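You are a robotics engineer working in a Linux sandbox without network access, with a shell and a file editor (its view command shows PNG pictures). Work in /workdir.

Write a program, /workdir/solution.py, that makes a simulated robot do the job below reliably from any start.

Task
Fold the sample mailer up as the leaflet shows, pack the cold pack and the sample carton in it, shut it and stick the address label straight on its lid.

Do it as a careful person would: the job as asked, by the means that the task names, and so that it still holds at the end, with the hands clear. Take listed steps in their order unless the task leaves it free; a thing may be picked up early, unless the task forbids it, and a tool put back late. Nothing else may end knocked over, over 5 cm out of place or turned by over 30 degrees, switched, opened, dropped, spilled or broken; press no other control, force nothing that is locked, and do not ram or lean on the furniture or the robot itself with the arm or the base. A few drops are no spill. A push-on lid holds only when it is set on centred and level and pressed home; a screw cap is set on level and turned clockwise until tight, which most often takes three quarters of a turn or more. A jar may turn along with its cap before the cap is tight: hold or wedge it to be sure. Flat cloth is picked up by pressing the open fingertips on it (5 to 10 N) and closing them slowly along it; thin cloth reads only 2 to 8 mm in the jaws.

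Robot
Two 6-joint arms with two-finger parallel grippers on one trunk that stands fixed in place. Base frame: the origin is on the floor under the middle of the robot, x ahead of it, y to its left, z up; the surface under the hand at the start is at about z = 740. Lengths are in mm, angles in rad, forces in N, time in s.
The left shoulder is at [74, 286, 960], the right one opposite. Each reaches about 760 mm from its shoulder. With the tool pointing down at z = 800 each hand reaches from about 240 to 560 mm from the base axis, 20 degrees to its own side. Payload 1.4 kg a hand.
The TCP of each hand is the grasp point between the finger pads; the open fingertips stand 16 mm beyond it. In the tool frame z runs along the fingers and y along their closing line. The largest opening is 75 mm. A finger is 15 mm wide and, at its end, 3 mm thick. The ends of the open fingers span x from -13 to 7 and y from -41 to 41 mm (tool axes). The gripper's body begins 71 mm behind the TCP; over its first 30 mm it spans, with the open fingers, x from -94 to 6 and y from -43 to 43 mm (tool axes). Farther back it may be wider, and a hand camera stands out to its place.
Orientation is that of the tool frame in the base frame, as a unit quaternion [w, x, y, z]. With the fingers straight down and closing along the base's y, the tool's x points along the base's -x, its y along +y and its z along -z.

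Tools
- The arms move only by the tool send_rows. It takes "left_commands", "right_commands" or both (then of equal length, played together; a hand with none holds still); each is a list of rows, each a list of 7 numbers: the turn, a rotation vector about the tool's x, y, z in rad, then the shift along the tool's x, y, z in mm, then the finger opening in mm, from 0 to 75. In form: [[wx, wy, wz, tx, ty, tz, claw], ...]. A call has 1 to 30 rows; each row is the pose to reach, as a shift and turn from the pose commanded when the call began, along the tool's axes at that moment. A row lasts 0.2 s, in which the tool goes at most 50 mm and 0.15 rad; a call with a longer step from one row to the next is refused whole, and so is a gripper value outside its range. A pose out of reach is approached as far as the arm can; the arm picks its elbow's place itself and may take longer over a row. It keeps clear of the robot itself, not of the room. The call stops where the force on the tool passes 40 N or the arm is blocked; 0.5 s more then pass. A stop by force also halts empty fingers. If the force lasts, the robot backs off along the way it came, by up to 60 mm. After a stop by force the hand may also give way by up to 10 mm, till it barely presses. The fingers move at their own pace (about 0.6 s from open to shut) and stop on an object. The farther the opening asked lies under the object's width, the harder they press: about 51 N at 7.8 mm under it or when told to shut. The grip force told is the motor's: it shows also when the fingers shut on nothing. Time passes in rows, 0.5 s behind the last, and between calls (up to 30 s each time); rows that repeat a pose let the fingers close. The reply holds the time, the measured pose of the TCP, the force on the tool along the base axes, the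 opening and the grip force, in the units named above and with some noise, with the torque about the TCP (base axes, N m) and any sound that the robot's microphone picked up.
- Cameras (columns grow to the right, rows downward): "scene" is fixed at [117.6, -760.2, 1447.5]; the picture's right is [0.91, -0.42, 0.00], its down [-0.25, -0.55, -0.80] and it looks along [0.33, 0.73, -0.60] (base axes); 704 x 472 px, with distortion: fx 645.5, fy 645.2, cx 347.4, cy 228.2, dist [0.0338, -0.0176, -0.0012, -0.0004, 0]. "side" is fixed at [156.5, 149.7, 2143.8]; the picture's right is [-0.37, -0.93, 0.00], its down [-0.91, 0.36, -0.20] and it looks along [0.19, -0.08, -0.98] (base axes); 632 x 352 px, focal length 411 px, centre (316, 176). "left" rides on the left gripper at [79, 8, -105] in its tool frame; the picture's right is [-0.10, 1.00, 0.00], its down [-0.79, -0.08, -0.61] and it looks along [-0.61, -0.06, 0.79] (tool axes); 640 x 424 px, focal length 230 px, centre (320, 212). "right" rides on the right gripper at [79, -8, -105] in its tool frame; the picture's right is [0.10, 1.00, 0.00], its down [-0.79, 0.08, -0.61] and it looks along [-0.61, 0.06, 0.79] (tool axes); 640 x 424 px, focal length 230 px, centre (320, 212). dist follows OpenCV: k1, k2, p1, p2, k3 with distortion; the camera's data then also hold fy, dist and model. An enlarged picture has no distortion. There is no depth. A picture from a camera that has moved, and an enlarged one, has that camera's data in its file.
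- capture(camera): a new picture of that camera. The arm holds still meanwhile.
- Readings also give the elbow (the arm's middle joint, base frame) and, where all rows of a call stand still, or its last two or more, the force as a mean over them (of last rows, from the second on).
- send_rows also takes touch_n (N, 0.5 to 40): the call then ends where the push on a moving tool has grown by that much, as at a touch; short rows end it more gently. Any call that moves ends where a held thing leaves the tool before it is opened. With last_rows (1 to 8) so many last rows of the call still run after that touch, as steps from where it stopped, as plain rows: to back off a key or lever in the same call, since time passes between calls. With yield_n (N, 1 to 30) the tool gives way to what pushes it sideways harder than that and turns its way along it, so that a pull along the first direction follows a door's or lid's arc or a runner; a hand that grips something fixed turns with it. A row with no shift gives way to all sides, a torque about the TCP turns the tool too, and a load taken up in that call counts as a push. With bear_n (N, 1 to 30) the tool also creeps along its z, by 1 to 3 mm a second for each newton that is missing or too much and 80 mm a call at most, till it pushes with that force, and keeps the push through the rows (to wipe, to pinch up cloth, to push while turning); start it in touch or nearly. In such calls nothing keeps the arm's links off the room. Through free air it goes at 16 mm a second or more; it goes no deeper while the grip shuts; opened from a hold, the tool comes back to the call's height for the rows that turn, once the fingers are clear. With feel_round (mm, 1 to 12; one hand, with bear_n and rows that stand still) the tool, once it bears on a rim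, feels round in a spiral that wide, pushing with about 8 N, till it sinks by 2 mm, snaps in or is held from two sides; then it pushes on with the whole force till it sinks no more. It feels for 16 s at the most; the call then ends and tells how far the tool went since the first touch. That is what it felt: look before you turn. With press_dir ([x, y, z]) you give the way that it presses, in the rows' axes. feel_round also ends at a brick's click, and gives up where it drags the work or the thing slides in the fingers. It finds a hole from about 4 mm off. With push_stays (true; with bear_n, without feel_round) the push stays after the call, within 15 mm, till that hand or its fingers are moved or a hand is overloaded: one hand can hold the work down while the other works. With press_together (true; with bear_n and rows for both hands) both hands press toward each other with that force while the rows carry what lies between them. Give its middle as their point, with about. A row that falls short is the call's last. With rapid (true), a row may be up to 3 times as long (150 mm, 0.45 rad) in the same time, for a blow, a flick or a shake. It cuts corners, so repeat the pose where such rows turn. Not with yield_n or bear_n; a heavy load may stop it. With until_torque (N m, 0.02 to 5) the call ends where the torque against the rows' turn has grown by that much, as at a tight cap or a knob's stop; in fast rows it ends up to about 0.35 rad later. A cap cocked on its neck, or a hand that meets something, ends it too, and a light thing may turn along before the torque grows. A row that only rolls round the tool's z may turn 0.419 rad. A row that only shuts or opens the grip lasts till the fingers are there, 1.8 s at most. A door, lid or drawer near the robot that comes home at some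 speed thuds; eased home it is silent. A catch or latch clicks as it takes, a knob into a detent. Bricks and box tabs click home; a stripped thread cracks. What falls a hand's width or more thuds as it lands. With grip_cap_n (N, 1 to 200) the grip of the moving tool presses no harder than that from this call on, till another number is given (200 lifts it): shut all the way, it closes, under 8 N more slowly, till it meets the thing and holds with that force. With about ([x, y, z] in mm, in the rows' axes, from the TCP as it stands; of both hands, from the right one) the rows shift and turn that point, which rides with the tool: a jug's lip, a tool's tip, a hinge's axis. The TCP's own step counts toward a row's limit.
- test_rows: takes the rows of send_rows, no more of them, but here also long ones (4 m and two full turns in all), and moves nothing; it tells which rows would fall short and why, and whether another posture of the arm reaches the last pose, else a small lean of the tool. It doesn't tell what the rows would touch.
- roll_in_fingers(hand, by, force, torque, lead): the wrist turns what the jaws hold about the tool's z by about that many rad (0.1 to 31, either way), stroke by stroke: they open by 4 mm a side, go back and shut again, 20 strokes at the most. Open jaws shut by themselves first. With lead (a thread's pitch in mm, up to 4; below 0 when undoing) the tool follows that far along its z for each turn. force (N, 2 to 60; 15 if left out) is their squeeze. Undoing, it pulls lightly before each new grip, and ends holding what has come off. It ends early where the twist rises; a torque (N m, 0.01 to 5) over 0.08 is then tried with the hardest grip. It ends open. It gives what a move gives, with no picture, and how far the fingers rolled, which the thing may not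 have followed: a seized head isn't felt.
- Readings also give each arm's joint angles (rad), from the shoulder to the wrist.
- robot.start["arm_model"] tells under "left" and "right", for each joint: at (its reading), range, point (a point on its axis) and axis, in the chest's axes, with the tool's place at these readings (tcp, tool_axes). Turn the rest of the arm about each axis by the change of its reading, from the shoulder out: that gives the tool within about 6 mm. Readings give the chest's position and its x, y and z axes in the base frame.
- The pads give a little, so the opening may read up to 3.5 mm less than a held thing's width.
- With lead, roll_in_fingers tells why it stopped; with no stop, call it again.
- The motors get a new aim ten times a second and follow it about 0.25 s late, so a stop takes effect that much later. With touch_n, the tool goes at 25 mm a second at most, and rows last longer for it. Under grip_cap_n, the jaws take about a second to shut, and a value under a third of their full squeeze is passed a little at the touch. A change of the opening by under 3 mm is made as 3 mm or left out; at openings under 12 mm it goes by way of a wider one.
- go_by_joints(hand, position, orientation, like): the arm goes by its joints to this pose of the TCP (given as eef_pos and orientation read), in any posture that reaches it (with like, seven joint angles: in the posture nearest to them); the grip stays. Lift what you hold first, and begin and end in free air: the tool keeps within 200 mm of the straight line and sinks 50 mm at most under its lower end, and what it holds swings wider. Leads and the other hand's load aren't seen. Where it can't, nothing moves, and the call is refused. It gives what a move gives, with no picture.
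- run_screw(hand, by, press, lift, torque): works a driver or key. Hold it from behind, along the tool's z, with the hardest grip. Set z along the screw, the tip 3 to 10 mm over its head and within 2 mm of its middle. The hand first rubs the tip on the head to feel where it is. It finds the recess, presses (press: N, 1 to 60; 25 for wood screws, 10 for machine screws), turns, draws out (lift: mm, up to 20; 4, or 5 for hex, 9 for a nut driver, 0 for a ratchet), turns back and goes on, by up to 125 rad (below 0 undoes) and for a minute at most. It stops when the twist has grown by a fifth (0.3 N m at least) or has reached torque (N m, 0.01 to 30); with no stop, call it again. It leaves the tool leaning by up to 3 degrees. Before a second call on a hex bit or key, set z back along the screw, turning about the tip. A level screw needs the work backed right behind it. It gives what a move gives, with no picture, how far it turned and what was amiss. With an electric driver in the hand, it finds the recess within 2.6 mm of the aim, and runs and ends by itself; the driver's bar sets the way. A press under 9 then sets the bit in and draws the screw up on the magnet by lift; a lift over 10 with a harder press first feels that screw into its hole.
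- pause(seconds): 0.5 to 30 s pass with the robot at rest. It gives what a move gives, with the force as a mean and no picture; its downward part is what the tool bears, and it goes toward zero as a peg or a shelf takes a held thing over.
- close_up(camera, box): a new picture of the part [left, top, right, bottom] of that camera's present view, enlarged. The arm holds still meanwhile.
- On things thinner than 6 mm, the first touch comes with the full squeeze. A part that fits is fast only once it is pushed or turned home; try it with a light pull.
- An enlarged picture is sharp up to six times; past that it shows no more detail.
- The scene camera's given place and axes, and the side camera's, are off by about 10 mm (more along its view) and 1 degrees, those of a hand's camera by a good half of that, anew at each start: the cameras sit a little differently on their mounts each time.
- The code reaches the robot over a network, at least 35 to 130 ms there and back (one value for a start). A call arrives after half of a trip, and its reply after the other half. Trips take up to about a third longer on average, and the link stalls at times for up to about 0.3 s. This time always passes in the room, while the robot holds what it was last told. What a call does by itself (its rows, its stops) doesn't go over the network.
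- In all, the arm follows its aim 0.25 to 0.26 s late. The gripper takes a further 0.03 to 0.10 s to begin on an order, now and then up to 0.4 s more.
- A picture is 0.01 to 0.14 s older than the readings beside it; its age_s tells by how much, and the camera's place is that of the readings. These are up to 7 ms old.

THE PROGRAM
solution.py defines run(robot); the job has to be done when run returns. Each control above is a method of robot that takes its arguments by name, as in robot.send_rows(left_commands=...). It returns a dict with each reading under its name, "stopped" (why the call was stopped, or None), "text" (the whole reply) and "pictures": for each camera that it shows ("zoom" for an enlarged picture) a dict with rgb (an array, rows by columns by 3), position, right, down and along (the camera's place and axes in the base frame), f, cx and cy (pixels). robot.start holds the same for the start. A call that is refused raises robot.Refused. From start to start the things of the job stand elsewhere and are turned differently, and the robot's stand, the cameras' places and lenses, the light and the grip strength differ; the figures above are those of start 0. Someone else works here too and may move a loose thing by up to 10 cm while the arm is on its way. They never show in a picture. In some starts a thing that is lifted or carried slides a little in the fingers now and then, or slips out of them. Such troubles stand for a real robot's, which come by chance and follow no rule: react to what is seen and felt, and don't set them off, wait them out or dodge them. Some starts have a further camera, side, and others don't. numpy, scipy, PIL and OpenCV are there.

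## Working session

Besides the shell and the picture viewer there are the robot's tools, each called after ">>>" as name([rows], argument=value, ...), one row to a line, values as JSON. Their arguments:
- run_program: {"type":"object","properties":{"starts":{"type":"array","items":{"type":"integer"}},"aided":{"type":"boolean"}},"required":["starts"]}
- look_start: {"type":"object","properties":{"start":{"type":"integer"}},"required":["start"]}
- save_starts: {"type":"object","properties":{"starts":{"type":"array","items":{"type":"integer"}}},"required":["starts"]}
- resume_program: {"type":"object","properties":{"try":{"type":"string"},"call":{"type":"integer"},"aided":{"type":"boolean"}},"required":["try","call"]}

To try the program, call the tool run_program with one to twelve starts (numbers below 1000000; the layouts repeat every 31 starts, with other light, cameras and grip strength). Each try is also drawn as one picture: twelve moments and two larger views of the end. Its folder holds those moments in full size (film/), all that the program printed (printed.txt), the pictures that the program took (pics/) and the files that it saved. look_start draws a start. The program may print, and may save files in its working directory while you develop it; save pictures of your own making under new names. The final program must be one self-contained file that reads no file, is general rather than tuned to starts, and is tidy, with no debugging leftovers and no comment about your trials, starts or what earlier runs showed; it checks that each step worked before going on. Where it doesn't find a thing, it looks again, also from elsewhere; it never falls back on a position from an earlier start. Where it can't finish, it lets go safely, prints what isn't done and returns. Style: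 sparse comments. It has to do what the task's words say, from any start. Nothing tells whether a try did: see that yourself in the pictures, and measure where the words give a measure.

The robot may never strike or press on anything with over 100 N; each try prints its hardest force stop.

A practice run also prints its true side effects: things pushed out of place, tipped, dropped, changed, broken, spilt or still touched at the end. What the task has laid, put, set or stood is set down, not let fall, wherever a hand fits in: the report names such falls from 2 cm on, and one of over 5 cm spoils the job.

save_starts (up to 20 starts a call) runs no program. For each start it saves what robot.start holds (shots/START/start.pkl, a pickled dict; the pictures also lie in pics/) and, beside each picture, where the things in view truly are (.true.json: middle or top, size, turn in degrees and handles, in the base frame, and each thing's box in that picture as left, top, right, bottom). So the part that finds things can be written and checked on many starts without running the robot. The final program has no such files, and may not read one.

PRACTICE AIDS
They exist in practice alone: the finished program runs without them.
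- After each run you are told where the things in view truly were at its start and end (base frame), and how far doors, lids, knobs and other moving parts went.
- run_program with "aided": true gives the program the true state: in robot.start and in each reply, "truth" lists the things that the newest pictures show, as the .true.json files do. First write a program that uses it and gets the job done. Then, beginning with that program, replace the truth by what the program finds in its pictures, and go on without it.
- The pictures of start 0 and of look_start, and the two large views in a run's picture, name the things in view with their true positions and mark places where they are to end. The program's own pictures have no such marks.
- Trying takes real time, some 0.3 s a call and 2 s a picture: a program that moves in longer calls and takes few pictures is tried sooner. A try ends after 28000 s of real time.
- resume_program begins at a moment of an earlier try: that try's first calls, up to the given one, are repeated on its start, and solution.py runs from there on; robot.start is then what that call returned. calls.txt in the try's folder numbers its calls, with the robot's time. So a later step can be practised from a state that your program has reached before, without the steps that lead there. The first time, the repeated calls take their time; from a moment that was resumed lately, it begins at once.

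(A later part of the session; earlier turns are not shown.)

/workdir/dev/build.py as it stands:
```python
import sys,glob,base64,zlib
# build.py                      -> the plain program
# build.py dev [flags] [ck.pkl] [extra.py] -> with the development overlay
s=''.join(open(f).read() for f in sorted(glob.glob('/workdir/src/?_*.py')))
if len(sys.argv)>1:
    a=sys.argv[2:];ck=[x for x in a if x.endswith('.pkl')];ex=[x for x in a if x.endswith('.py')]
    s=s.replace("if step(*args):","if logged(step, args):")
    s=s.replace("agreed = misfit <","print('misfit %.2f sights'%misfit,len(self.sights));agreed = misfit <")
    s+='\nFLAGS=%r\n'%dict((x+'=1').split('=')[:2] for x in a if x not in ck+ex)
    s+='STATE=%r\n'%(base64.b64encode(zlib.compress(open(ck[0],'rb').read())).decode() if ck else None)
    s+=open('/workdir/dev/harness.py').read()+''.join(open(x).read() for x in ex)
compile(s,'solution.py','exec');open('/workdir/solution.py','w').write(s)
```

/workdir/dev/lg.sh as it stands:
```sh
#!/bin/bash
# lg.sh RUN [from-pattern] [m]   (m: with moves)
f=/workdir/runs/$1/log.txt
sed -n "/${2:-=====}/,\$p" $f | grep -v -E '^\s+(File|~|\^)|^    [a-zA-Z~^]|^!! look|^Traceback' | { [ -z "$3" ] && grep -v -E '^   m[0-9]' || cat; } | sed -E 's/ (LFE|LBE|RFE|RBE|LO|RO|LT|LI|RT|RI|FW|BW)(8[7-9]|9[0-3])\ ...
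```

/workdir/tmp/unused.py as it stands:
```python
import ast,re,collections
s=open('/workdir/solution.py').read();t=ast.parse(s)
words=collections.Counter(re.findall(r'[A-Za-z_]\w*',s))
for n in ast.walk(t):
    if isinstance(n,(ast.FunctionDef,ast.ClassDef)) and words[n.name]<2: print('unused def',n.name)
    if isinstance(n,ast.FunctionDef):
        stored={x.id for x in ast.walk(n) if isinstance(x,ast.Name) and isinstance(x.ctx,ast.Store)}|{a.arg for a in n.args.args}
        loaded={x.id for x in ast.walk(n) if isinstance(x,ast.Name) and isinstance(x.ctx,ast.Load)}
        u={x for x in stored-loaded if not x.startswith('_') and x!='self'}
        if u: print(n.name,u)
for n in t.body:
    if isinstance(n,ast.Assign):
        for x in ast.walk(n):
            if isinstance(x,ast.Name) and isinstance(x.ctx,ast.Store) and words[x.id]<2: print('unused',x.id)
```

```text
truly, at the start (base frame, mm): sample mailer middle [437.0, 61.0, 741.0], turned -51.0 degrees; cold pack middle [443.0, 501.0, 749.0], turned 93.0 degrees; sample mailer inside top [440.0, 63.0, 743.0], turned -51.0 degrees; sample carton middle [307.0, 430.0, 749.0], turned -7.0 degrees; address label middle [475.0, -290.0, 816.0], turned -114.0 degrees; sample mailer left inner wall middle [319.0, 209.0, 741.0], turned to 0.0 degrees (shut 90.0, open 0.0); sample mailer left wall top middle [341.0, 182.0, 741.0], turned to 0.0 degrees (shut 90.0, open 0.0); sample mailer left outer wall middle [362.0, 155.0, 741.0], turned to -0.0 degrees (shut 90.0, open 0.0); sample mailer left back ear middle [438.0, 203.0, 741.0], turned to 0.0 degrees (shut 90.0, open 0.0); sample mailer left front ear middle [298.0, 92.0, 741.0], turned to -0.0 degrees (shut 90.0, open 0.0); label feeder middle [530.0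, -315.0, 777.0], turned -114.0 degrees; sample mailer left lid wing middle [515.0, 252.0, 741.0], turned to 0.0 degrees (shut 90.0, open 0.0); sample mailer back wall middle [508.0, 117.0, 741.0], turned to -0.0 degrees (shut 90.0, open 0.0); sample mailer front wall middle [367.0, 5.0, 741.0], turned to 0.0 degrees (shut 90.0, open 0.0); sample mailer lid middle [577.0, 173.0, 741.0], turned to -0.0 degrees (shut 90.0, open 0.0); sample mailer right front ear middle [437.0, -82.0, 741.0], turned to -0.0 degrees (shut 90.0, open 0.0)
truly, at the end (base frame, mm): sample mailer middle [394.0, 95.0, 741.0], turned -79.0 degrees; cold pack middle [402.0, 58.0, 752.0], turned 10.0 degrees; sample mailer inside top [398.0, 96.0, 743.0], turned -79.0 degrees; sample carton middle [393.0, 127.0, 752.0], turned 10.0 degrees; address label middle [405.0, 77.0, 804.0], turned -80.0 degrees; sample mailer left wall top middle [378.0, 179.0, 804.0], turned to 93.6 degrees (shut 90.0, open 0.0); sample mailer left front ear middle [345.0, 173.0, 772.0], turned to 89.5 degrees (shut 90.0, open 0.0); sample mailer left outer wall middle [377.0, 182.0, 773.0], turned to 89.6 degrees (shut 90.0, open 0.0); sample mailer left inner wall middle [378.0, 175.0, 773.0], turned to 85.8 degrees (shut 90.0, open 0.0); sample mailer left lid wing middle [381.0, 166.0, 779.0], turned to 103.2 degrees (shut 90.0, open 0.0); sample mailer left back ear middle [409.0, 185.0, 771.0], turned to 89.5 degrees (shut 90.0, open 0.0); label feeder middle [530.0, -315.0, 777.0], turned -114.0 degrees; sample mailer lid middle [394.0, 95.0, 802.0], turned to 91.2 degrees (shut 90.0, open 0.0); sample mailer front wall middle [335.0, 84.0, 773.0], turned to 89.3 degrees (shut 90.0, open 0.0); sample mailer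 tuck flap middle [338.0, 85.0, 772.0], turned to 88.3 degrees (shut 90.0, open 0.0)
truly, parts that move: sample mailer left inner wall turns from 90 (shut) to 0 (open) degrees: 0 at the start, 0 to 110.8 on the way, 85.8 at the end; sample mailer left wall top turns from 90 (shut) to 0 (open) degrees: 0 at the start, 0 to 96 on the way, 93.6 at the end; sample mailer left outer wall turns from 90 (shut) to 0 (open) degrees: -0 at the start, -6.3 to 90.6 on the way, 89.6 at the end; sample mailer left back ear turns from 90 (shut) to 0 (open) degrees: 0 at the start, -33 to 172 on the way, 89.5 at the end; sample mailer left front ear turns from 90 (shut) to 0 (open) degrees: -0 at the start, -0 to 172 on the way, 89.5 at the end; sample mailer left lid wing turns from 90 (shut) to 0 (open) degrees: 0 at the start, -0.6 to 172 on the way, 103.2 at the end; sample mailer back wall turns from 90 (shut) to 0 (open) degrees: -0 at the start, -0.2 to 149.6 on the way, 91.1 at the end; sample mailer front wall turns from 90 (shut) to 0 (open) degrees: 0 at the start, 0 to 91.2 on the way, 89.3 at the end
[233] stop in take_front<pull_to_site stopped in row 4 (left hand): the held thing left the tool; the commanded pose is now the measured one
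[235] stop in recover<take_front stopped in row 9 (left hand): the held thing left the tool; the commanded pose is now the measured one
done calls 749 pics 257 2725s

start 146: the program ran to its end; ended at 1385 s after 693 calls; force stops 0; side effects: none; picture: runs/121_start146/film.png
truly, at the start (base frame, mm): sample mailer middle [338.0, 105.0, 741.0], turned -105.0 degrees; cold pack middle [498.0, 401.0, 749.0], turned 138.0 degrees; sample mailer inside top [342.0, 104.0, 743.0], turned -105.0 degrees; sample carton middle [540.0, 264.0, 749.0], turned 9.0 degrees; address label middle [528.0, -309.0, 816.0], turned -101.0 degrees; sample mailer right outer wall middle [308.0, -11.0, 741.0], turned to -0.0 degrees (shut 90.0, open 0.0); sample mailer right wall top middle [299.0, -45.0, 741.0], turned to 0.0 degrees (shut 90.0, open 0.0); sample mailer right front ear middle [224.0, 20.0, 741.0], turned to -0.0 degrees (shut 90.0, open 0.0); sample mailer right inner wall middle [290.0, -78.0, 741.0], turned to 0.0 degrees (shut 90.0, open 0.0); sample mailer right back ear middle [396.0, -25.0, 741.0], turned to 0.0 degrees (shut 90.0, open 0.0); sample mailer left front ear middle [280.0, 235.0, 741.0], turned to -0.0 degrees (shut 90.0, open 0.0); sample mailer front wall middle [251.0, 128.0, 741.0], turned to 0.0 degrees (shut 90.0, open 0.0); sample mailer left wall top middle [377.0, 255.0, 741.0], turned to 0.0 degrees (shut 90.0, open 0.0); sample mailer left outer wall middle [368.0, 221.0, 741.0], turned to -0.0 degrees (shut 90.0, open 0.0); sample mailer left inner wall middle [386.0, 288.0, 741.0], turned to 0.0 degrees (shut 90.0, open 0.0); sample mailer back wall middle [426.0, 82.0, 741.0], turned to -0.0 degrees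 (shut 90.0, open 0.0)
truly, at the end (base frame, mm): sample mailer middle [395.0, 80.0, 741.0], turned -77.0 degrees; cold pack middle [406.0, 47.0, 752.0], turned -168.0 degrees; sample mailer inside top [398.0, 81.0, 743.0], turned -77.0 degrees; sample carton middle [394.0, 112.0, 752.0], turned 13.0 degrees; address label middle [406.0, 64.0, 804.0], turned -77.0 degrees; sample mailer left wall top middle [375.0, 163.0, 805.0], turned to 89.2 degrees (shut 90.0, open 0.0); sample mailer left front ear middle [343.0, 156.0, 772.0], turned to 89.5 degrees (shut 90.0, open 0.0); sample mailer left outer wall middle [375.0, 167.0, 773.0], turned to 89.6 degrees (shut 90.0, open 0.0); sample mailer left inner wall middle [376.0, 160.0, 774.0], turned to 90.2 degrees (shut 90.0, open 0.0); sample mailer left back ear middle [407.0, 170.0, 771.0], turned to 89.5 degrees (shut 90.0, open 0.0); sample mailer left lid wing middle [379.0, 150.0, 779.0], turned to 103.2 degrees (shut 90.0, open 0.0); label feeder middle [588.0, -321.0, 777.0], turned -102.0 degrees; sample mailer lid middle [395.0, 80.0, 802.0], turned to 91.2 degrees (shut 90.0, open 0.0)
truly, parts that move: sample mailer right outer wall turns from 90 (shut) to 0 (open) degrees: -0 at the start, -0 to 90.5 on the way, 89.6 at the end; sample mailer right wall top turns from 90 (shut) to 0 (open) degrees: 0 at the start, -0.3 to 99.4 on the way, 90.1 at the end; sample mailer right front ear turns from 90 (shut) to 0 (open) degrees: -0 at the start, -0 to 172 on the way, 89.5 at the end; sample mailer right inner wall turns from 90 (shut) to 0 (open) degrees: 0 at the start, 0 to 106.8 on the way, 89.2 at the end; sample mailer right back ear turns from 90 (shut) to 0 (open) degrees: 0 at the start,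 -37 to 172 on the way, 89.5 at the end; sample mailer left front ear turns from 90 (shut) to 0 (open) degrees: -0 at the start, -0 to 172 on the way, 89.5 at the end; sample mailer front wall turns from 90 (shut) to 0 (open) degrees: 0 at the start, 0 to 91.3 on the way, 89.3 at the end; sample mailer left wall top turns from 90 (shut) to 0 (open) degrees: 0 at the start, 0 to 97.5 on the way, 89.2 at the end

done calls 693 pics 239 2552s

start 132: the program ran to its end; ended at 1473 s after 751 calls; force stops 0; side effects: none; picture: runs/121_start132/film.png
truly, at the start (base frame, mm): sample mailer middle [451.0, 19.0, 741.0], turned -155.0 degrees; cold pack middle [335.0, 244.0, 749.0], turned -38.0 degrees; sample mailer inside top [452.0, 16.0, 743.0], turned -155.0 degrees; sample carton middle [373.0, 404.0, 749.0], turned -22.0 degrees; address label middle [413.0, -388.0, 816.0], turned -55.0 degrees; sample mailer right inner wall middle [280.0, -62.0, 741.0], turned to 0.0 degrees (shut 90.0, open 0.0); sample mailer right wall top middle [311.0, -47.0, 741.0], turned to 0.0 degrees (shut 90.0, open 0.0); sample mailer right outer wall middle [342.0, -32.0, 741.0], turned to -0.0 degrees (shut 90.0, open 0.0); sample mailer front wall middle [412.0, 101.0, 741.0], turned to 0.0 degrees (shut 90.0, open 0.0); sample mailer right front ear middle [312.0, 52.0, 741.0], turned to -0.0 degrees (shut 90.0, open 0.0); sample mailer right back ear middle [388.0, -109.0, 741.0], turned to 0.0 degrees (shut 90.0, open 0.0); sample mailer left front ear middle [513.0, 147.0, 741.0], turned to -0.0 degrees (shut 90.0, open 0.0); sample mailer right lid wing middle [437.0, -187.0, 741.0], turned to 0.0 degrees (shut 90.0, open 0.0); sample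 mailer left outer wall middle [559.0, 71.0, 741.0], turned to -0.0 degrees (shut 90.0, open 0.0); sample mailer back wall middle [489.0, -63.0, 741.0], turned to -0.0 degrees (shut 90.0, open 0.0); sample mailer left wall top middle [591.0, 85.0, 741.0], turned to 0.0 degrees (shut 90.0, open 0.0)
truly, at the end (base frame, mm): sample mailer middle [387.0, 97.0, 741.0], turned -79.0 degrees; cold pack middle [398.0, 63.0, 752.0], turned 11.0 degrees; sample mailer inside top [391.0, 98.0, 743.0], turned -79.0 degrees; sample carton middle [387.0, 126.0, 752.0], turned 11.0 degrees; address label middle [389.0, 78.0, 804.0], turned -79.0 degrees; label feeder middle [463.0, -353.0, 777.0], turned -55.0 degrees; sample mailer left wall top middle [371.0, 181.0, 805.0], turned to 89.2 degrees (shut 90.0, open 0.0); sample mailer left front ear middle [338.0, 174.0, 772.0], turned to 89.5 degrees (shut 90.0, open 0.0); sample mailer left outer wall middle [370.0, 184.0, 773.0], turned to 89.6 degrees (shut 90.0, open 0.0); sample mailer left inner wall middle [372.0, 177.0, 774.0], turned to 90.2 degrees (shut 90.0, open 0.0); sample mailer left lid wing middle [374.0, 168.0, 779.0], turned to 103.2 degrees (shut 90.0, open 0.0); sample mailer left back ear middle [402.0, 187.0, 771.0], turned to 89.5 degrees (shut 90.0, open 0.0); sample mailer lid middle [388.0, 97.0, 802.0], turned to 91.2 degrees (shut 90.0, open 0.0); sample mailer front wall middle [329.0, 86.0, 773.0], turned to 89.3 degrees (shut 90.0, open 0.0); sample mailer tuck flap middle [332.0, 86.0, 772.0], turned to 88.4 degrees (shut 90.0, open 0.0)
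truly, parts that move: sample mailer right inner wall turns from 90 (shut) to 0 (open) degrees: 0 at the start, 0 to 108 on the way, 89.8 at the end; sample mailer right wall top turns from 90 (shut) to 0 (open) degrees: 0 at the start, -0.2 to 99.6 on the way, 89.6 at the end; sample mailer right outer wall turns from 90 (shut) to 0 (open) degrees: -0 at the start, -0 to 90.4 on the way, 89.6 at the end; sample mailer front wall turns from 90 (shut) to 0 (open) degrees: 0 at the start, 0 to 91.1 on the way, 89.3 at the end; sample mailer right front ear turns from 90 (shut) to 0 (open) degrees: -0 at the start, -0 to 172 on the way, 89.5 at the end; sample mailer right back ear turns from 90 (shut) to 0 (open) degrees: 0 at the start, -30.6 to 172 on the way, 89.5 at the end; sample mailer left front ear turns from 90 (shut) to 0 (open) degrees: -0 at the start, -0 to 172 on the way, 89.5 at the end; sample mailer right lid wing turns from 90 (shut) to 0 (open) degrees: 0 at the start, 0 to 151.4 on the way, 89.1 at the end
[284] stop in take_front<raise_walls stopped in row 6 (left hand): the held thing left the tool; the commanded pose is now the measured one
[286] stop in recover<take_front stopped in row 4 (left hand): the held thing left the tool; the commanded pose is now the measured one
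done calls 751 pics 252 2785s

start 21: the program ran to its end; ended at 1595 s after 826 calls; force stops 0; side effects: none; picture: runs/121_start21/film.png
truly, at the start (base frame, mm): sample mailer middle [446.0, 135.0, 741.0], turned 27.0 degrees; cold pack middle [619.0, 505.0, 749.0], turned 152.0 degrees; sample mailer inside top [444.0, 139.0, 743.0], turned 27.0 degrees; sample carton middle [576.0, 372.0, 749.0], turned -179.0 degrees; address label middle [447.0, -219.0, 816.0], turned -126.0 degrees; sample mailer left inner wall middle [277.0, 49.0, 741.0], turned to -0.0 degrees (shut 90.0, open 0.0); sample mailer left wall top middle [308.0, 65.0, 741.0], turned to -0.0 degrees (shut 90.0, open 0.0); sample mailer left front ear middle [387.0, 5.0, 741.0], turned to -0.0 degrees (shut 90.0, open 0.0); sample mailer left outer wall middle [339.0, 81.0, 741.0], turned to -0.0 degrees (shut 90.0, open 0.0); sample mailer left back ear middle [306.0, 164.0, 741.0], turned to 0.0 degrees (shut 90.0, open 0.0); sample mailer front wall middle [487.0, 55.0, 741.0], turned to 0.0 degrees (shut 90.0, open 0.0); sample mailer tuck flap middle [325.0, 371.0, 741.0], turned to -0.0 degrees (shut 90.0, open 0.0); sample mailer left lid wing middle [274.0, 250.0, 741.0], turned to 0.0 degrees (shut 90.0, open 0.0); sample mailer back wall middle [404.0, 216.0, 741.0], turned to -0.0 degrees (shut 90.0, open 0.0); label feeder middle [496.0, -255.0, 777.0], turned -126.0 degrees; sample mailer lid middle [364.0, 295.0, 741.0], turned to -0.0 degrees (shut 90.0, open 0.0)
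truly, at the end (base frame, mm): sample mailer middle [401.0, 141.0, 741.0], turned -73.0 degrees; cold pack middle [415.0, 107.0, 752.0], turned -164.0 degrees; sample mailer inside top [405.0, 142.0, 743.0], turned -73.0 degrees; sample carton middle [398.0, 171.0, 752.0], turned -163.0 degrees; address label middle [402.0, 131.0, 804.0], turned -71.0 degrees; sample mailer left wall top middle [376.0, 223.0, 805.0], turned to 88.6 degrees (shut 90.0, open 0.0); sample mailer left front ear middle [344.0, 213.0, 772.0], turned to 89.5 degrees (shut 90.0, open 0.0); sample mailer left outer wall middle [375.0, 226.0, 773.0], turned to 89.6 degrees (shut 90.0, open 0.0); sample mailer left inner wall middle [377.0, 219.0, 774.0], turned to 90.7 degrees (shut 90.0, open 0.0); sample mailer left lid wing middle [381.0, 210.0, 779.0], turned to 103.2 degrees (shut 90.0, open 0.0); sample mailer left back ear middle [407.0, 232.0, 771.0], turned to 89.5 degrees (shut 90.0, open 0.0); label feeder middle [496.0, -255.0, 777.0], turned -126.0 degrees; sample mailer lid middle [401.0, 141.0, 802.0], turned to 91.5 degrees (shut 90.0, open 0.0); sample mailer front wall middle [344.0, 124.0, 773.0], turned to 89.4 degrees (shut 90.0, open 0.0); sample mailer tuck flap middle [347.0, 125.0, 772.0], turned to 88.1 degrees (shut 90.0, open 0.0); sample mailer back wall middle [457.0, 158.0, 773.0], turned to 90.8 degrees (shut 90.0, open 0.0)
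truly, parts that move: sample mailer left inner wall turns from 90 (shut) to 0 (open) degrees: -0 at the start, -0 to 110 on the way, 90.7 at the end; sample mailer left wall top turns from 90 (shut) to 0 (open) degrees: -0 at the start, -0 to 91 on the way, 88.6 at the end; sample mailer left front ear turns from 90 (shut) to 0 (open) degrees: -0 at the start, -0 to 172 on the way, 89.5 at the end; sample mailer left outer wall turns from 90 (shut) to 0 (open) degrees: -0 at the start, -7.1 to 90.7 on the way, 89.6 at the end; sample mailer left back ear turns from 90 (shut) to 0 (open) degrees: 0 at the start, -31.4 to 172 on the way, 89.5 at the end; sample mailer front wall turns from 90 (shut) to 0 (open) degrees: 0 at the start, 0 to 91.5 on the way, 89.4 at the end; sample mailer tuck flap turns from 90 (shut) to 0 (open) degrees: -0 at the start, -0 to 133.6 on the way, 88.1 at the end; sample mailer left lid wing turns from 90 (shut) to 0 (open) degrees: 0 at the start, -1.2 to 172 on the way, 103.2 at the end
[321] miss crease_back something is in the left hand's way
[357] stop in take_front<raise_walls stopped in row 5 (left hand): the held thing left the tool; the commanded pose is now the measured one
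done calls 826 pics 271 2974s
```

```bash
cd /workdir; dev/lg.sh 121_start158 '===== 5' m | sed -n '1,/roll_side_right/p' | tail -75; grep -c 'meet the other' runs/121_*/log.txt
```

```text
 m447 seat_tabs l [-85 -12 22] lag [1 -3 -1] F [0 0 0] g9 dq [-4 -30 -15 25 10 -11] 
 m448 seat_tabs l [-85 -12 6] lag [3 4 7] F [0 0 -26] g9 dq [-6 121 75 94 -3 -12] 
 m449 seat_tabs l [-85 -12 22] lag [1 -4 1] F [0 0 0] g17 dq [-1 -37 -9 23 11 -6] 
 m450 seat_tabs l [-85 -12 22] lag [1 -4 0] F [0 0 0] g8 dq [-1 -36 -9 23 13 -8] 
 m451 seat_tabs l [-85 -12 22] lag [1 -4 0] F [0 0 0] g9 dq [-1 -36 -9 23 13 -8] 
 m452 seat_tabs l [-85 -12 6] lag [4 5 9] F [0 0 -29] g9 dq [-4 126 89 103 -4 -10] 
 m453 seat_tabs l [-85 -12 22] lag [-2 3 0] F [0 0 0] g17 dq [6 -30 -17 13 -10 10] 
 m454 seat_tabs l [-85 -12 22] lag [1 3 1] F [0 0 0] g8 dq [8 -30 -17 7 -20 11] 
 m455 seat_tabs l [-85 -12 22] lag [1 4 2] F [0 0 -10] g8 dq [8 14 10 46 -25 10] 
 gaps 8.4 2.2
 m456 roll_side l [-85 -45 117] lag [1 0 0] F [0 0 0] g44 dq [10 -18 -29 32 16 13] 
 m457 lookout l [-101 -7 215] lag [-1 2 -1] F [0 0 0] g60 dq [-10 19 -24 21 -21 -19] 
 look 461 roll_side share 0.88 moved (-1.5 1.2 -0.3) err (0.5 1.1 0.2) | BW84 LI70 RFE96 | off LI-48
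 look 465 roll_side share 0.86 moved (0.1 0.2 0.0) err (0.6 1.3 0.3) | BW84 LI70 RFE96 | off LI-8
!! failed roll_side_left gaps 60.5 2.2 BW83 LO51 LT52 LI62 RFE94
> roll_side_left 465
> right_again 465 left
 m466 right_again l [-151 -35 93] lag [1 1 1] F [0 0 0] g75 dq [-4 8 18 -31 -23 25] 
 m467 right_again l [-99 -12 52] lag [-1 -5 -2] F [0 0 0] g75 dq [8 10 -6 -27 22 20] 
 m468 right_again l [-72 -12 52] lag [-1 -1 -3] F [4 0 0] g45 dq [26 -22 -24 13 -16 -1] 
 m469 roll_side l [-77 -12 44] lag [-4 -1 -4] F [-1 0 -1] g45 dq [3 26 -8 39 49 14] 
 m470 roll_side l [-68 -12 18] lag [0 4 5] F [0 0 -2] g44 dq [5 12 21 -21 22 6] 
 m471 roll_side l [-85 -12 18] lag [0 5 6] F [0 0 0] g8 dq [-6 3 -23 26 35 -17] 
> seat_tabs 471 left
 m472 seat_tabs l [-85 -12 18] lag [0 4 5] F [0 0 0] g9 dq [-6 2 -19 22 33 -17] 
 m473 seat_tabs l [-85 -12 6] lag [0 7 3] F [0 0 -14] g9 dq [-8 74 51 20 25 -16] 
 m474 seat_tabs l [-85 -12 22] lag [-3 3 3] F [0 0 0] g17 dq [-8 -37 -12 19 -2 -11] 
 m475 seat_tabs l [-85 -12 22] lag [0 2 3] F [0 0 0] g8 dq [-4 -37 -10 12 -9 -8] 
 m476 seat_tabs l [-85 -12 22] lag [0 3 3] F [0 0 0] g9 dq [-4 -37 -10 11 -9 -10] 
 m477 seat_tabs l [-85 -12 6] lag [1 6 4] F [0 0 -19] g9 dq [-4 94 64 42 -17 -12] 
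 m478 seat_tabs l [-85 -12 22] lag [-2 6 6] F [0 0 0] g17 dq [-9 -39 -22 26 -1 -13] 
 m479 seat_tabs l [-85 -12 22] lag [1 5 5] F [0 0 0] g8 dq [-4 -37 -20 18 -6 -8] 
 m480 seat_tabs l [-85 -12 22] lag [1 6 5] F [0 0 0] g9 dq [-4 -39 -20 16 -6 -8] 
 m481 seat_tabs l [-85 -12 6] lag [3 12 9] F [0 0 -26] g9 dq [-6 119 76 65 -17 -15] 
 m482 seat_tabs l [-85 -12 22] lag [-3 5 3] F [0 0 0] g17 dq [-9 -34 -20 21 -2 -15] 
 m483 seat_tabs l [-85 -12 22] lag [1 6 4] F [0 0 0] g8 dq [-6 -34 -20 12 -8 -11] 
 m484 seat_tabs l [-85 -12 22] lag [1 5 3] F [0 0 0] g9 dq [-4 -32 -20 14 -6 -11] 
 m485 seat_tabs l [-85 -12 6] lag [2 12 8] F [0 0 -26] g9 dq [-6 122 76 65 -17 -17] 
 m486 seat_tabs l [-85 -12 22] lag [-3 5 4] F [0 0 0] g17 dq [-8 -35 -20 23 1 -11] 
 m487 seat_tabs l [-85 -12 22] lag [1 5 3] F [0 0 0] g8 dq [-4 -34 -19 14 -8 -8] 
 m488 seat_tabs l [-85 -12 22] lag [1 5 3] F [0 0 0] g9 dq [-4 -34 -19 14 -8 -8] 
 m489 seat_tabs l [-85 -12 6] lag [4 14 10] F [0 0 -29] g9 dq [-6 129 85 73 -18 -15] 
 m490 seat_tabs l [-85 -12 22] lag [-2 2 1] F [0 0 0] g18 dq [-9 -34 -10 14 -9 -8] 
 m491 seat_tabs l [-85 -12 22] lag [1 2 2] F [0 0 0] g8 dq [-4 -34 -10 7 -15 -8] 
 m492 seat_tabs l [-85 -12 22] lag [1 5 3] F [0 0 -10] g8 dq [-4 9 17 46 -17 -9] 
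 gaps 8.4 2.2
 m493 roll_side l [-85 -45 117] lag [0 0 1] F [0 0 0] g44 dq [8 -25 -23 31 15 14] 
 m494 lookout l [-101 -7 215] lag [0 2 1] F [0 0 0] g60 dq [-5 14 -22 20 -18 -15] 
 look 498 roll_side share 0.86 moved (-1.6 1.3 -0.3) err (-0.0 1.4 0.1) | BW85 LT72 LI107 RFE95 | off LI-7 LT+18
 m499 press_top l [-83 -12 112] lag [-1 -3 0] F [0 0 0] g0 dq [10 13 14 -13 18 20] 
 m500 press_top l [-83 -12 79] lag [-2 -1 2] F [0 0 0] g0 dq [5 8 14 -12 15 10] 
 m503 settle 3 [-1. 1.7 1.8] [-4.1 3.2 -5.1]
 [504] press_top ['heard: click, click'] click, click
 m504 press_top l [-83 -12 67] lag [2 7 9] F [0 0 -25] g0 dq [-11 117 83 82 3 1] 
 m505 press_top l [-83 -12 97] lag [1 -1 -1] F [0 0 0] g0 dq [-4 -25 -23 31 14 5] 
> take_wall_left 505
 m506 take_wall l [-85 -38 94] lag [-1 0 2] F [0 0 0] g30 dq [6 -25 6 -5 19 17] 
 m507 take_wall l [-85 -12 18] lag [-2 0 -1] F [0 0 0] g30 dq [-7 16 -20 -15 -11 -8] 
 m508 take_wall l [-85 -12 18] lag [0 0 0] F [0 0 -10] g9 dq [-3 59 11 25 -17 -6] 
> seat_tabs 508 left
 m509 seat_tabs l [-85 -12 18] lag [0 -2 -1] F [0 0 0] g9 dq [-1 15 -14 -18 -11 -6] 
 m510 seat_tabs l [-85 -12 6] lag [-1 2 3] F [0 0 -14] g10 dq [-3 73 47 45 -12 -13] 
 m511 seat_tabs l [-85 -12 6] lag [-1 2 3] F [0 0 -10] g8 dq [-3 54 36 30 -10 -13] 
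 gaps 8.4 2.2
 m512 roll_sides r [-87 -61 93] lag [-7 -4 -7] F [0 0 0] g38 dq [-15 -32 -6 19 -24 -22] 
 m513 lookout r [-101 -7 215] lag [-2 -1 -2] F [0 0 0] g60 dq [5 20 -16 18 14 17] 
 look 517 roll_sides share 0.88 moved (-0.9 -0.8 -0.2) err (-0.5 0.2 0.1) | LT94
 m518 shove r [-508 -168 200] lag [-1 0 -3] F [0 0 0] g60 dq [-11 -17 27 1 15 17] 
 m519 shove l [-151 -22 9] lag [-2 1 3] F [0 0 0] g8 dq [-8 -36 17 -18 -12 -12] 
 m520 settle 1 [1.4 1.8 2.9] [-0.1 0.8 -0.6]
 m521 shove l [-83 -13 4] lag [0 2 0] F [0 0 -12] g8 dq [-8 74 49 24 7 8] 
 m522 lookout r [-101 -7 215] lag [-6 0 -1] F [0 0 0] g60 dq [-1 11 -1 -22 -15 -21] 
 look 526 shove share 0.87 moved (0.2 -1.1 0.5) err (-0.6 -0.3 -0.2) | LT94
 m527 move_on l [-84 -11 4] lag [0 2 0] F [0 0 -12] g8 dq [-6 74 49 24 8 6] 
> roll_side_right 527
runs/121_start117/log.txt:0
runs/121_start132/log.txt:0
runs/121_start146/log.txt:0
runs/121_start148/log.txt:0
runs/121_start149/log.txt:0
runs/121_start150/log.txt:0
runs/121_start152/log.txt:0
runs/121_start155/log.txt:0
runs/121_start157/log.txt:0
runs/121_start158/log.txt:0
runs/121_start21/log.txt:0
runs/121_start24/log.txt:0
```

```bash
cd /workdir && for r in runs/121_*; do echo "$r seat strokes: $(grep -c 'seat_tabs [lr] \[-85 -12  22\]' $r/log.txt)  tuck tries: $(grep -c '^> fold_tuck' $r/log.txt) flaps: $(grep -c '^> fold_flaps' $r/log.txt) shut: $(grep -c '^> shut_lid' $r/log.txt)"; done; for r in runs/116_* runs/120_*; do echo -n "$(grep -c 'seat_tabs [lr] \[-85 -12  22\]' $r/log.txt) "; done; echo; cat src/m_run.py | head -40; grep -h -i 'hardest\|force' runs/121_start148/printed.txt | head -3
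```

```text
runs/121_start117 seat strokes: 3  tuck tries: 1 flaps: 1 shut: 1
runs/121_start132 seat strokes: 3  tuck tries: 1 flaps: 1 shut: 1
runs/121_start146 seat strokes: 3  tuck tries: 1 flaps: 1 shut: 1
runs/121_start148 seat strokes: 3  tuck tries: 1 flaps: 1 shut: 1
runs/121_start149 seat strokes: 0  tuck tries: 1 flaps: 1 shut: 1
runs/121_start150 seat strokes: 3  tuck tries: 1 flaps: 1 shut: 1
runs/121_start152 seat strokes: 0  tuck tries: 1 flaps: 1 shut: 1
runs/121_start155 seat strokes: 0  tuck tries: 1 flaps: 1 shut: 1
runs/121_start157 seat strokes: 3  tuck tries: 1 flaps: 1 shut: 1
runs/121_start158 seat strokes: 30  tuck tries: 1 flaps: 1 shut: 1
runs/121_start21 seat strokes: 3  tuck tries: 1 flaps: 1 shut: 1
runs/121_start24 seat strokes: 0  tuck tries: 1 flaps: 1 shut: 1
0 3 0 3 0 0 3 0 0 0 0 3 0 3 3 3 3 0 0 0 3 0 3 0 


# ---------------------------------------------------------------- the job

STEPS = [
    ("finding the things", survey_room),
    ("choosing where to work", choose_sites),
    ("laying the blank out", place_blank),
    ("raising the front and back walls", raise_walls),
    ("folding the ears in", fold_ears),
    ("rolling the side walls in", roll_sides),
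    ("packing", pack_goods),
    ("folding the lid's flaps", fold_flaps),
    ("shutting the lid", shut_lid),
    ("sticking the label on", stick_label),
]


def withdraw(b):
    """Lets go of what the hands hold and takes them clear."""
    if b.rig.arms["left"].claw == 0 and b.gap("left") > 40:
        put_down(b)
    for hand in HANDS:
        if b.rig.arms[hand].force.any() or b.pinches(hand):
            b.let_go(hand, 40, 60)
    with contextlib.suppress(Trouble):
        b.travel("right", park("right"), 75)
    for hand in HANDS:
        b.travel(hand, park(hand), 75)


def run(robot):
    b, todo = Bench(robot), list(STEPS)
    try:
        while todo:
            todo[0][1](b)
            todo.pop(0)
    except (Trouble, robot.Refused) as trouble:
        print(f"Stopped: {trouble}. Not done: {'; '.join(name for name, _ in todo)}.")
    try:
```

```bash
cd /workdir && dev/lg.sh 121_start158 '===== 5' m | sed -n '1,/m447/p'; for r in runs/121_*; do echo "== $r $(grep -E 'm[0-9]+ roll_side [lr] \[-68 -12  18\]' $r/log.txt | sed -E 's/  +/ /g; s/.*roll_side (.).*lag/\1/; s/F .*//' | tr '\n' ' ') $(grep -E 'seat_tabs [lr] \[-85 -12   6\].*-14\]' $r/log.txt | sed -E 's/  +/ /g; s/.*seat_tabs (.).*lag/\1/; s/F .*//' | tr '\n' ' ')"; done
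```

```text
===== 5 rolling the side walls in
> roll_side_left 399
> stand_back 399 left
 m400 stand_back l [-85 -30 104] lag [0 2 2] F [0 0 0] g32 dq [8 -20 4 -16 23 18] 
 m401 stand_back l [-85 31 31] lag [-5 -1 -3] F [0 0 0] g32 dq [-6 23 -17 -27 -8 -12] 
 m402 stand_back l [-85 31 31] lag [-2 -4 -2] F [0 0 0] g3 dq [0 17 -15 -12 -17 -4] 
 m403 stand_back l [-85 21 16] lag [-3 -1 -4] F [0 -3 -8] g3 dq [6 78 51 136 -47 4] 
 m404 stand_back l [-85 -40 89] lag [-3 -2 -1] F [0 0 0] g32 dq [6 -18 3 44 19 17] 
 m405 lookout l [-101 -7 215] lag [-2 -1 1] F [0 0 0] g60 dq [-4 15 -23 27 -17 -17] 
 look 409 stand_back share 0.87 moved (0.8 0.8 -0.5) err (0.9 0.3 0.4) | BW82 LFE96 RFE96
 BW82 LFE96 RFE94
> stand_back 409 left
 m410 stand_back l [-85 -36 96] lag [-2 0 0] F [0 0 0] g32 dq [5 -23 11 -16 20 18] 
 m411 stand_back l [-85 25 24] lag [-6 -2 0] F [0 0 0] g32 dq [-8 11 -14 -9 -9 -14] 
 m412 stand_back l [-85 25 24] lag [-2 -4 -1] F [0 0 0] g2 dq [-1 9 -10 -9 -16 -5] 
 m413 stand_back l [-85 21 16] lag [-2 -3 -3] F [0 -3 -8] g2 dq [15 68 49 160 -32 20] 
 m414 stand_back l [-85 -40 89] lag [-2 -2 -1] F [0 0 0] g32 dq [7 -23 13 33 19 13] 
 m415 lookout l [-101 -7 215] lag [-3 2 0] F [0 0 0] g60 dq [-11 21 -27 29 -21 -23] 
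 look 419 stand_back share 0.88 moved (0.1 1.1 -0.5) err (0.5 0.4 0.4) | BW84 LFE96 RFE96
 BW84 LFE96 RFE94
 m420 get_under l [-235 -12 51] lag [1 1 3] F [0 0 0] g0 dq [-4 9 14 -19 -23 20] 
 m421 get_under r [-46 -62 38] lag [1 1 -1] F [0 0 0] g2 dq [-10 -21 7 -17 -38 -13] 
 m422 get_under l [-195 -12 6] lag [2 0 1] F [0 0 0] g0 dq [11 -30 16 -25 10 15] 
 m423 get_under r [-41 -62 32] lag [2 -2 0] F [0 0 -12] g2 dq [14 80 13 85 81 18] 
 look 427 get_under share 0.81 moved (0.6 -2.4 1.2) err (0.8 0.1 0.4) | BW84 LFE96 LO9 LT6 LI6 RFE96
 m428 roll_side l [-150 -12 80] lag [-2 -2 1] F [1 0 0] g0 dq [7 -32 13 -4 0 17] 
 m429 roll_side l [-89 -12 94] lag [-3 1 -1] F [2 0 0] g0 dq [14 -28 -17 29 12 21] 
 m430 roll_side l [-106 -12 80] lag [-2 1 -1] F [2 0 -1] g44 dq [-4 19 15 -17 -30 -12] 
 m431 roll_side l [-78 -12 64] lag [5 2 0] F [1 0 -3] g44 dq [19 30 -8 15 18 15] 
 m432 roll_side l [-77 -12 44] lag [-1 0 -3] F [-2 0 -3] g44 dq [0 33 -3 55 63 -2] 
 m433 roll_side l [-68 -12 18] lag [1 2 1] F [0 0 -2] g44 dq [4 24 20 -19 12 6] 
 m434 roll_side l [-85 -12 18] lag [0 2 3] F [0 0 0] g8 dq [-4 9 -24 28 22 -19] 
> seat_tabs 434 left
 m435 seat_tabs l [-85 -12 18] lag [0 2 3] F [0 0 0] g9 dq [-4 9 -24 28 22 -17] 
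 m436 seat_tabs l [-85 -12 6] lag [0 4 3] F [0 0 -14] g9 dq [-6 75 47 37 14 -18] 
 m437 seat_tabs l [-85 -12 22] lag [-3 0 2] F [0 0 0] g18 dq [-13 -34 -19 30 15 -20] 
 m438 seat_tabs l [-85 -12 22] lag [0 0 2] F [0 0 0] g8 dq [-8 -34 -19 23 10 -18] 
 m439 seat_tabs l [-85 -12 22] lag [1 -1 1] F [0 0 0] g9 dq [-6 -34 -17 23 10 -16] 
 m440 seat_tabs l [-85 -12 6] lag [1 3 4] F [0 0 -19] g9 dq [-9 96 59 64 0 -16] 
 m441 seat_tabs l [-85 -12 22] lag [-3 -1 1] F [0 0 0] g18 dq [-15 -30 -22 35 6 -22] 
 m442 seat_tabs l [-85 -12 22] lag [1 -1 0] F [0 0 0] g8 dq [-8 -30 -19 25 4 -18] 
 m443 seat_tabs l [-85 -12 22] lag [1 -1 0] F [0 0 0] g9 dq [-8 -30 -19 25 4 -16] 
 m444 seat_tabs l [-85 -12 6] lag [3 6 8] F [0 0 -26] g9 dq [-9 118 78 84 -7 -16] 
 m445 seat_tabs l [-85 -12 22] lag [0 -3 0] F [0 0 0] g17 dq [-4 -32 -15 28 13 -11] 
 m446 seat_tabs l [-85 -12 22] lag [0 -3 -1] F [0 0 0] g8 dq [-6 -30 -15 25 10 -11] 
 m447 seat_tabs l [-85 -12 22] lag [1 -3 -1] F [0 0 0] g9 dq [-4 -30 -15 25 10 -11] 
== runs/121_start117 l [-1 2 1]  r [-1 1 4]   l [-1 4 6]  r [ 0 2 -5]  
== runs/121_start132 l [0 3 2]  r [-1 1 0]   l [-1 4 5]  r [-1 3 -8]  
== runs/121_start146 l [-1 2 2]  r [1 1 0]   l [-1 3 -8]  r [1 2 4]  
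== runs/121_start148 l [-1 4 0]  r [0 2 2]   l [-1 6 -7]  r [1 3 4]  
== runs/121_start149 l [ 0 0 -1]  r [2 2 4]   l [0 1 1]  r [1 3 5]  
== runs/121_start150 l [ 0 1 -2]  r [1 3 3]   l [0 2 5]  r [ 1 4 -5]  
== runs/121_start152 l [-1 2 1]  r [0 1 0]   l [0 3 5]  r [0 4 5]  
== runs/121_start155 l [0 3 3]  r [ 1 -1 -2]   l [0 3 5]  r [ 1 -1 3]  
== runs/121_start157 l [0 1 0]  r [ 1 -1 -1]   l [ -1 3 -10]  l [0 0 4]  l [ 0 -1 4]  r [1 0 4]  
== runs/121_start158 l [1 2 1]  l [0 4 5]  r [ 2 1 -4]   l [0 4 3]  l [0 7 3]  l [-1 2 3]  r [3 0 1]  
== runs/121_start21 l [0 2 1]  r [0 1 2]   l [-1 1 4]  r [ 1 3 -8]  
== runs/121_start24 l [0 2 1]  r [2 3 3]   l [-2 5 5]  r [1 4 4]  
```

```bash
cd /workdir && python dev/build.py && python tmp/unused.py; wc -l solution.py; awk 'length>130' solution.py | wc -l; python -m pyflakes solution.py 2>&1 | head; grep -n -i -E 'truth|open\(|pickle|imwrite|imread|np\.load|start [0-9]|trial|earlier run|debug|todo' solution.py | head -20; grep -n 'print(' solution.py; head -40 solution.py; grep -n '#' solution.py | grep -v '# -----' | cut -c1-160
```

```text
2882 solution.py
0
python3.13: No module named pyflakes
487:    def open(self):
703:        shown = view.open() * (1 - cv2.dilate(view.mask("card"), np.ones((3, 3))))
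928:        self.card, self.open = view.mask("card"), view.open()
2872:    b, todo = Bench(robot), list(STEPS)
2874:        while todo:
2875:            todo[0][1](b)
2876:            todo.pop(0)
2878:        print(f"Stopped: {trouble}. Not done: {'; '.join(name for name, _ in todo)}.")
2878:        print(f"Stopped: {trouble}. Not done: {'; '.join(name for name, _ in todo)}.")
2882:        print(f"The hands are not parked: {trouble}.")
"""Folds the sample mailer, packs it, shuts it and sticks the address label on its lid."""
import contextlib
import copy
import functools
import itertools
import re

import cv2
import numpy as np
from scipy.sparse.csgraph import dijkstra
from scipy.spatial.transform import Rotation

HANDS = ("left", "right")
SIDE = {"left": 1, "right": -1}
TABLE = 740.0
CARD = 2.7
UP = np.array([0.0, 0.0, 1.0])


class Trouble(Exception):
    """A step that could not be done."""


class Miss(Trouble):
    """A try that went wrong and has left the hand free for another."""


# ---------------------------------------------------------------- geometry

def vec(*v):
    return np.array(v, float)


def unit(v):
    return np.asarray(v, float) / np.linalg.norm(v)


def rot(v):
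    return cv2.Rodrigues(np.asarray(v, float))[0]

124:# Poses are those of the tip frame: tool axes, origin between the ends of the fingers.
518:# The mailer's frame: origin under the middle of its floor, x to the right, y toward the lid.
647:# Each loose thing: its colour, its length and width, and the height of its middle over the table.
729:# How far off these may be: an arm's joints, its camera's turn and place, its shoulder's turn and place.
844:# Each panel: its parent, a point of its crease, the way from the crease into it, its outline. All as they lie flat.
1099:# Seats for a fingertip in the outline: the place, the open side, how far off it a push may point.
1299:# N mm a degree that the creases take while they spring.
2570:# Edges of the label, by the heading toward them, with the slopes at which it can be set down on each.
```

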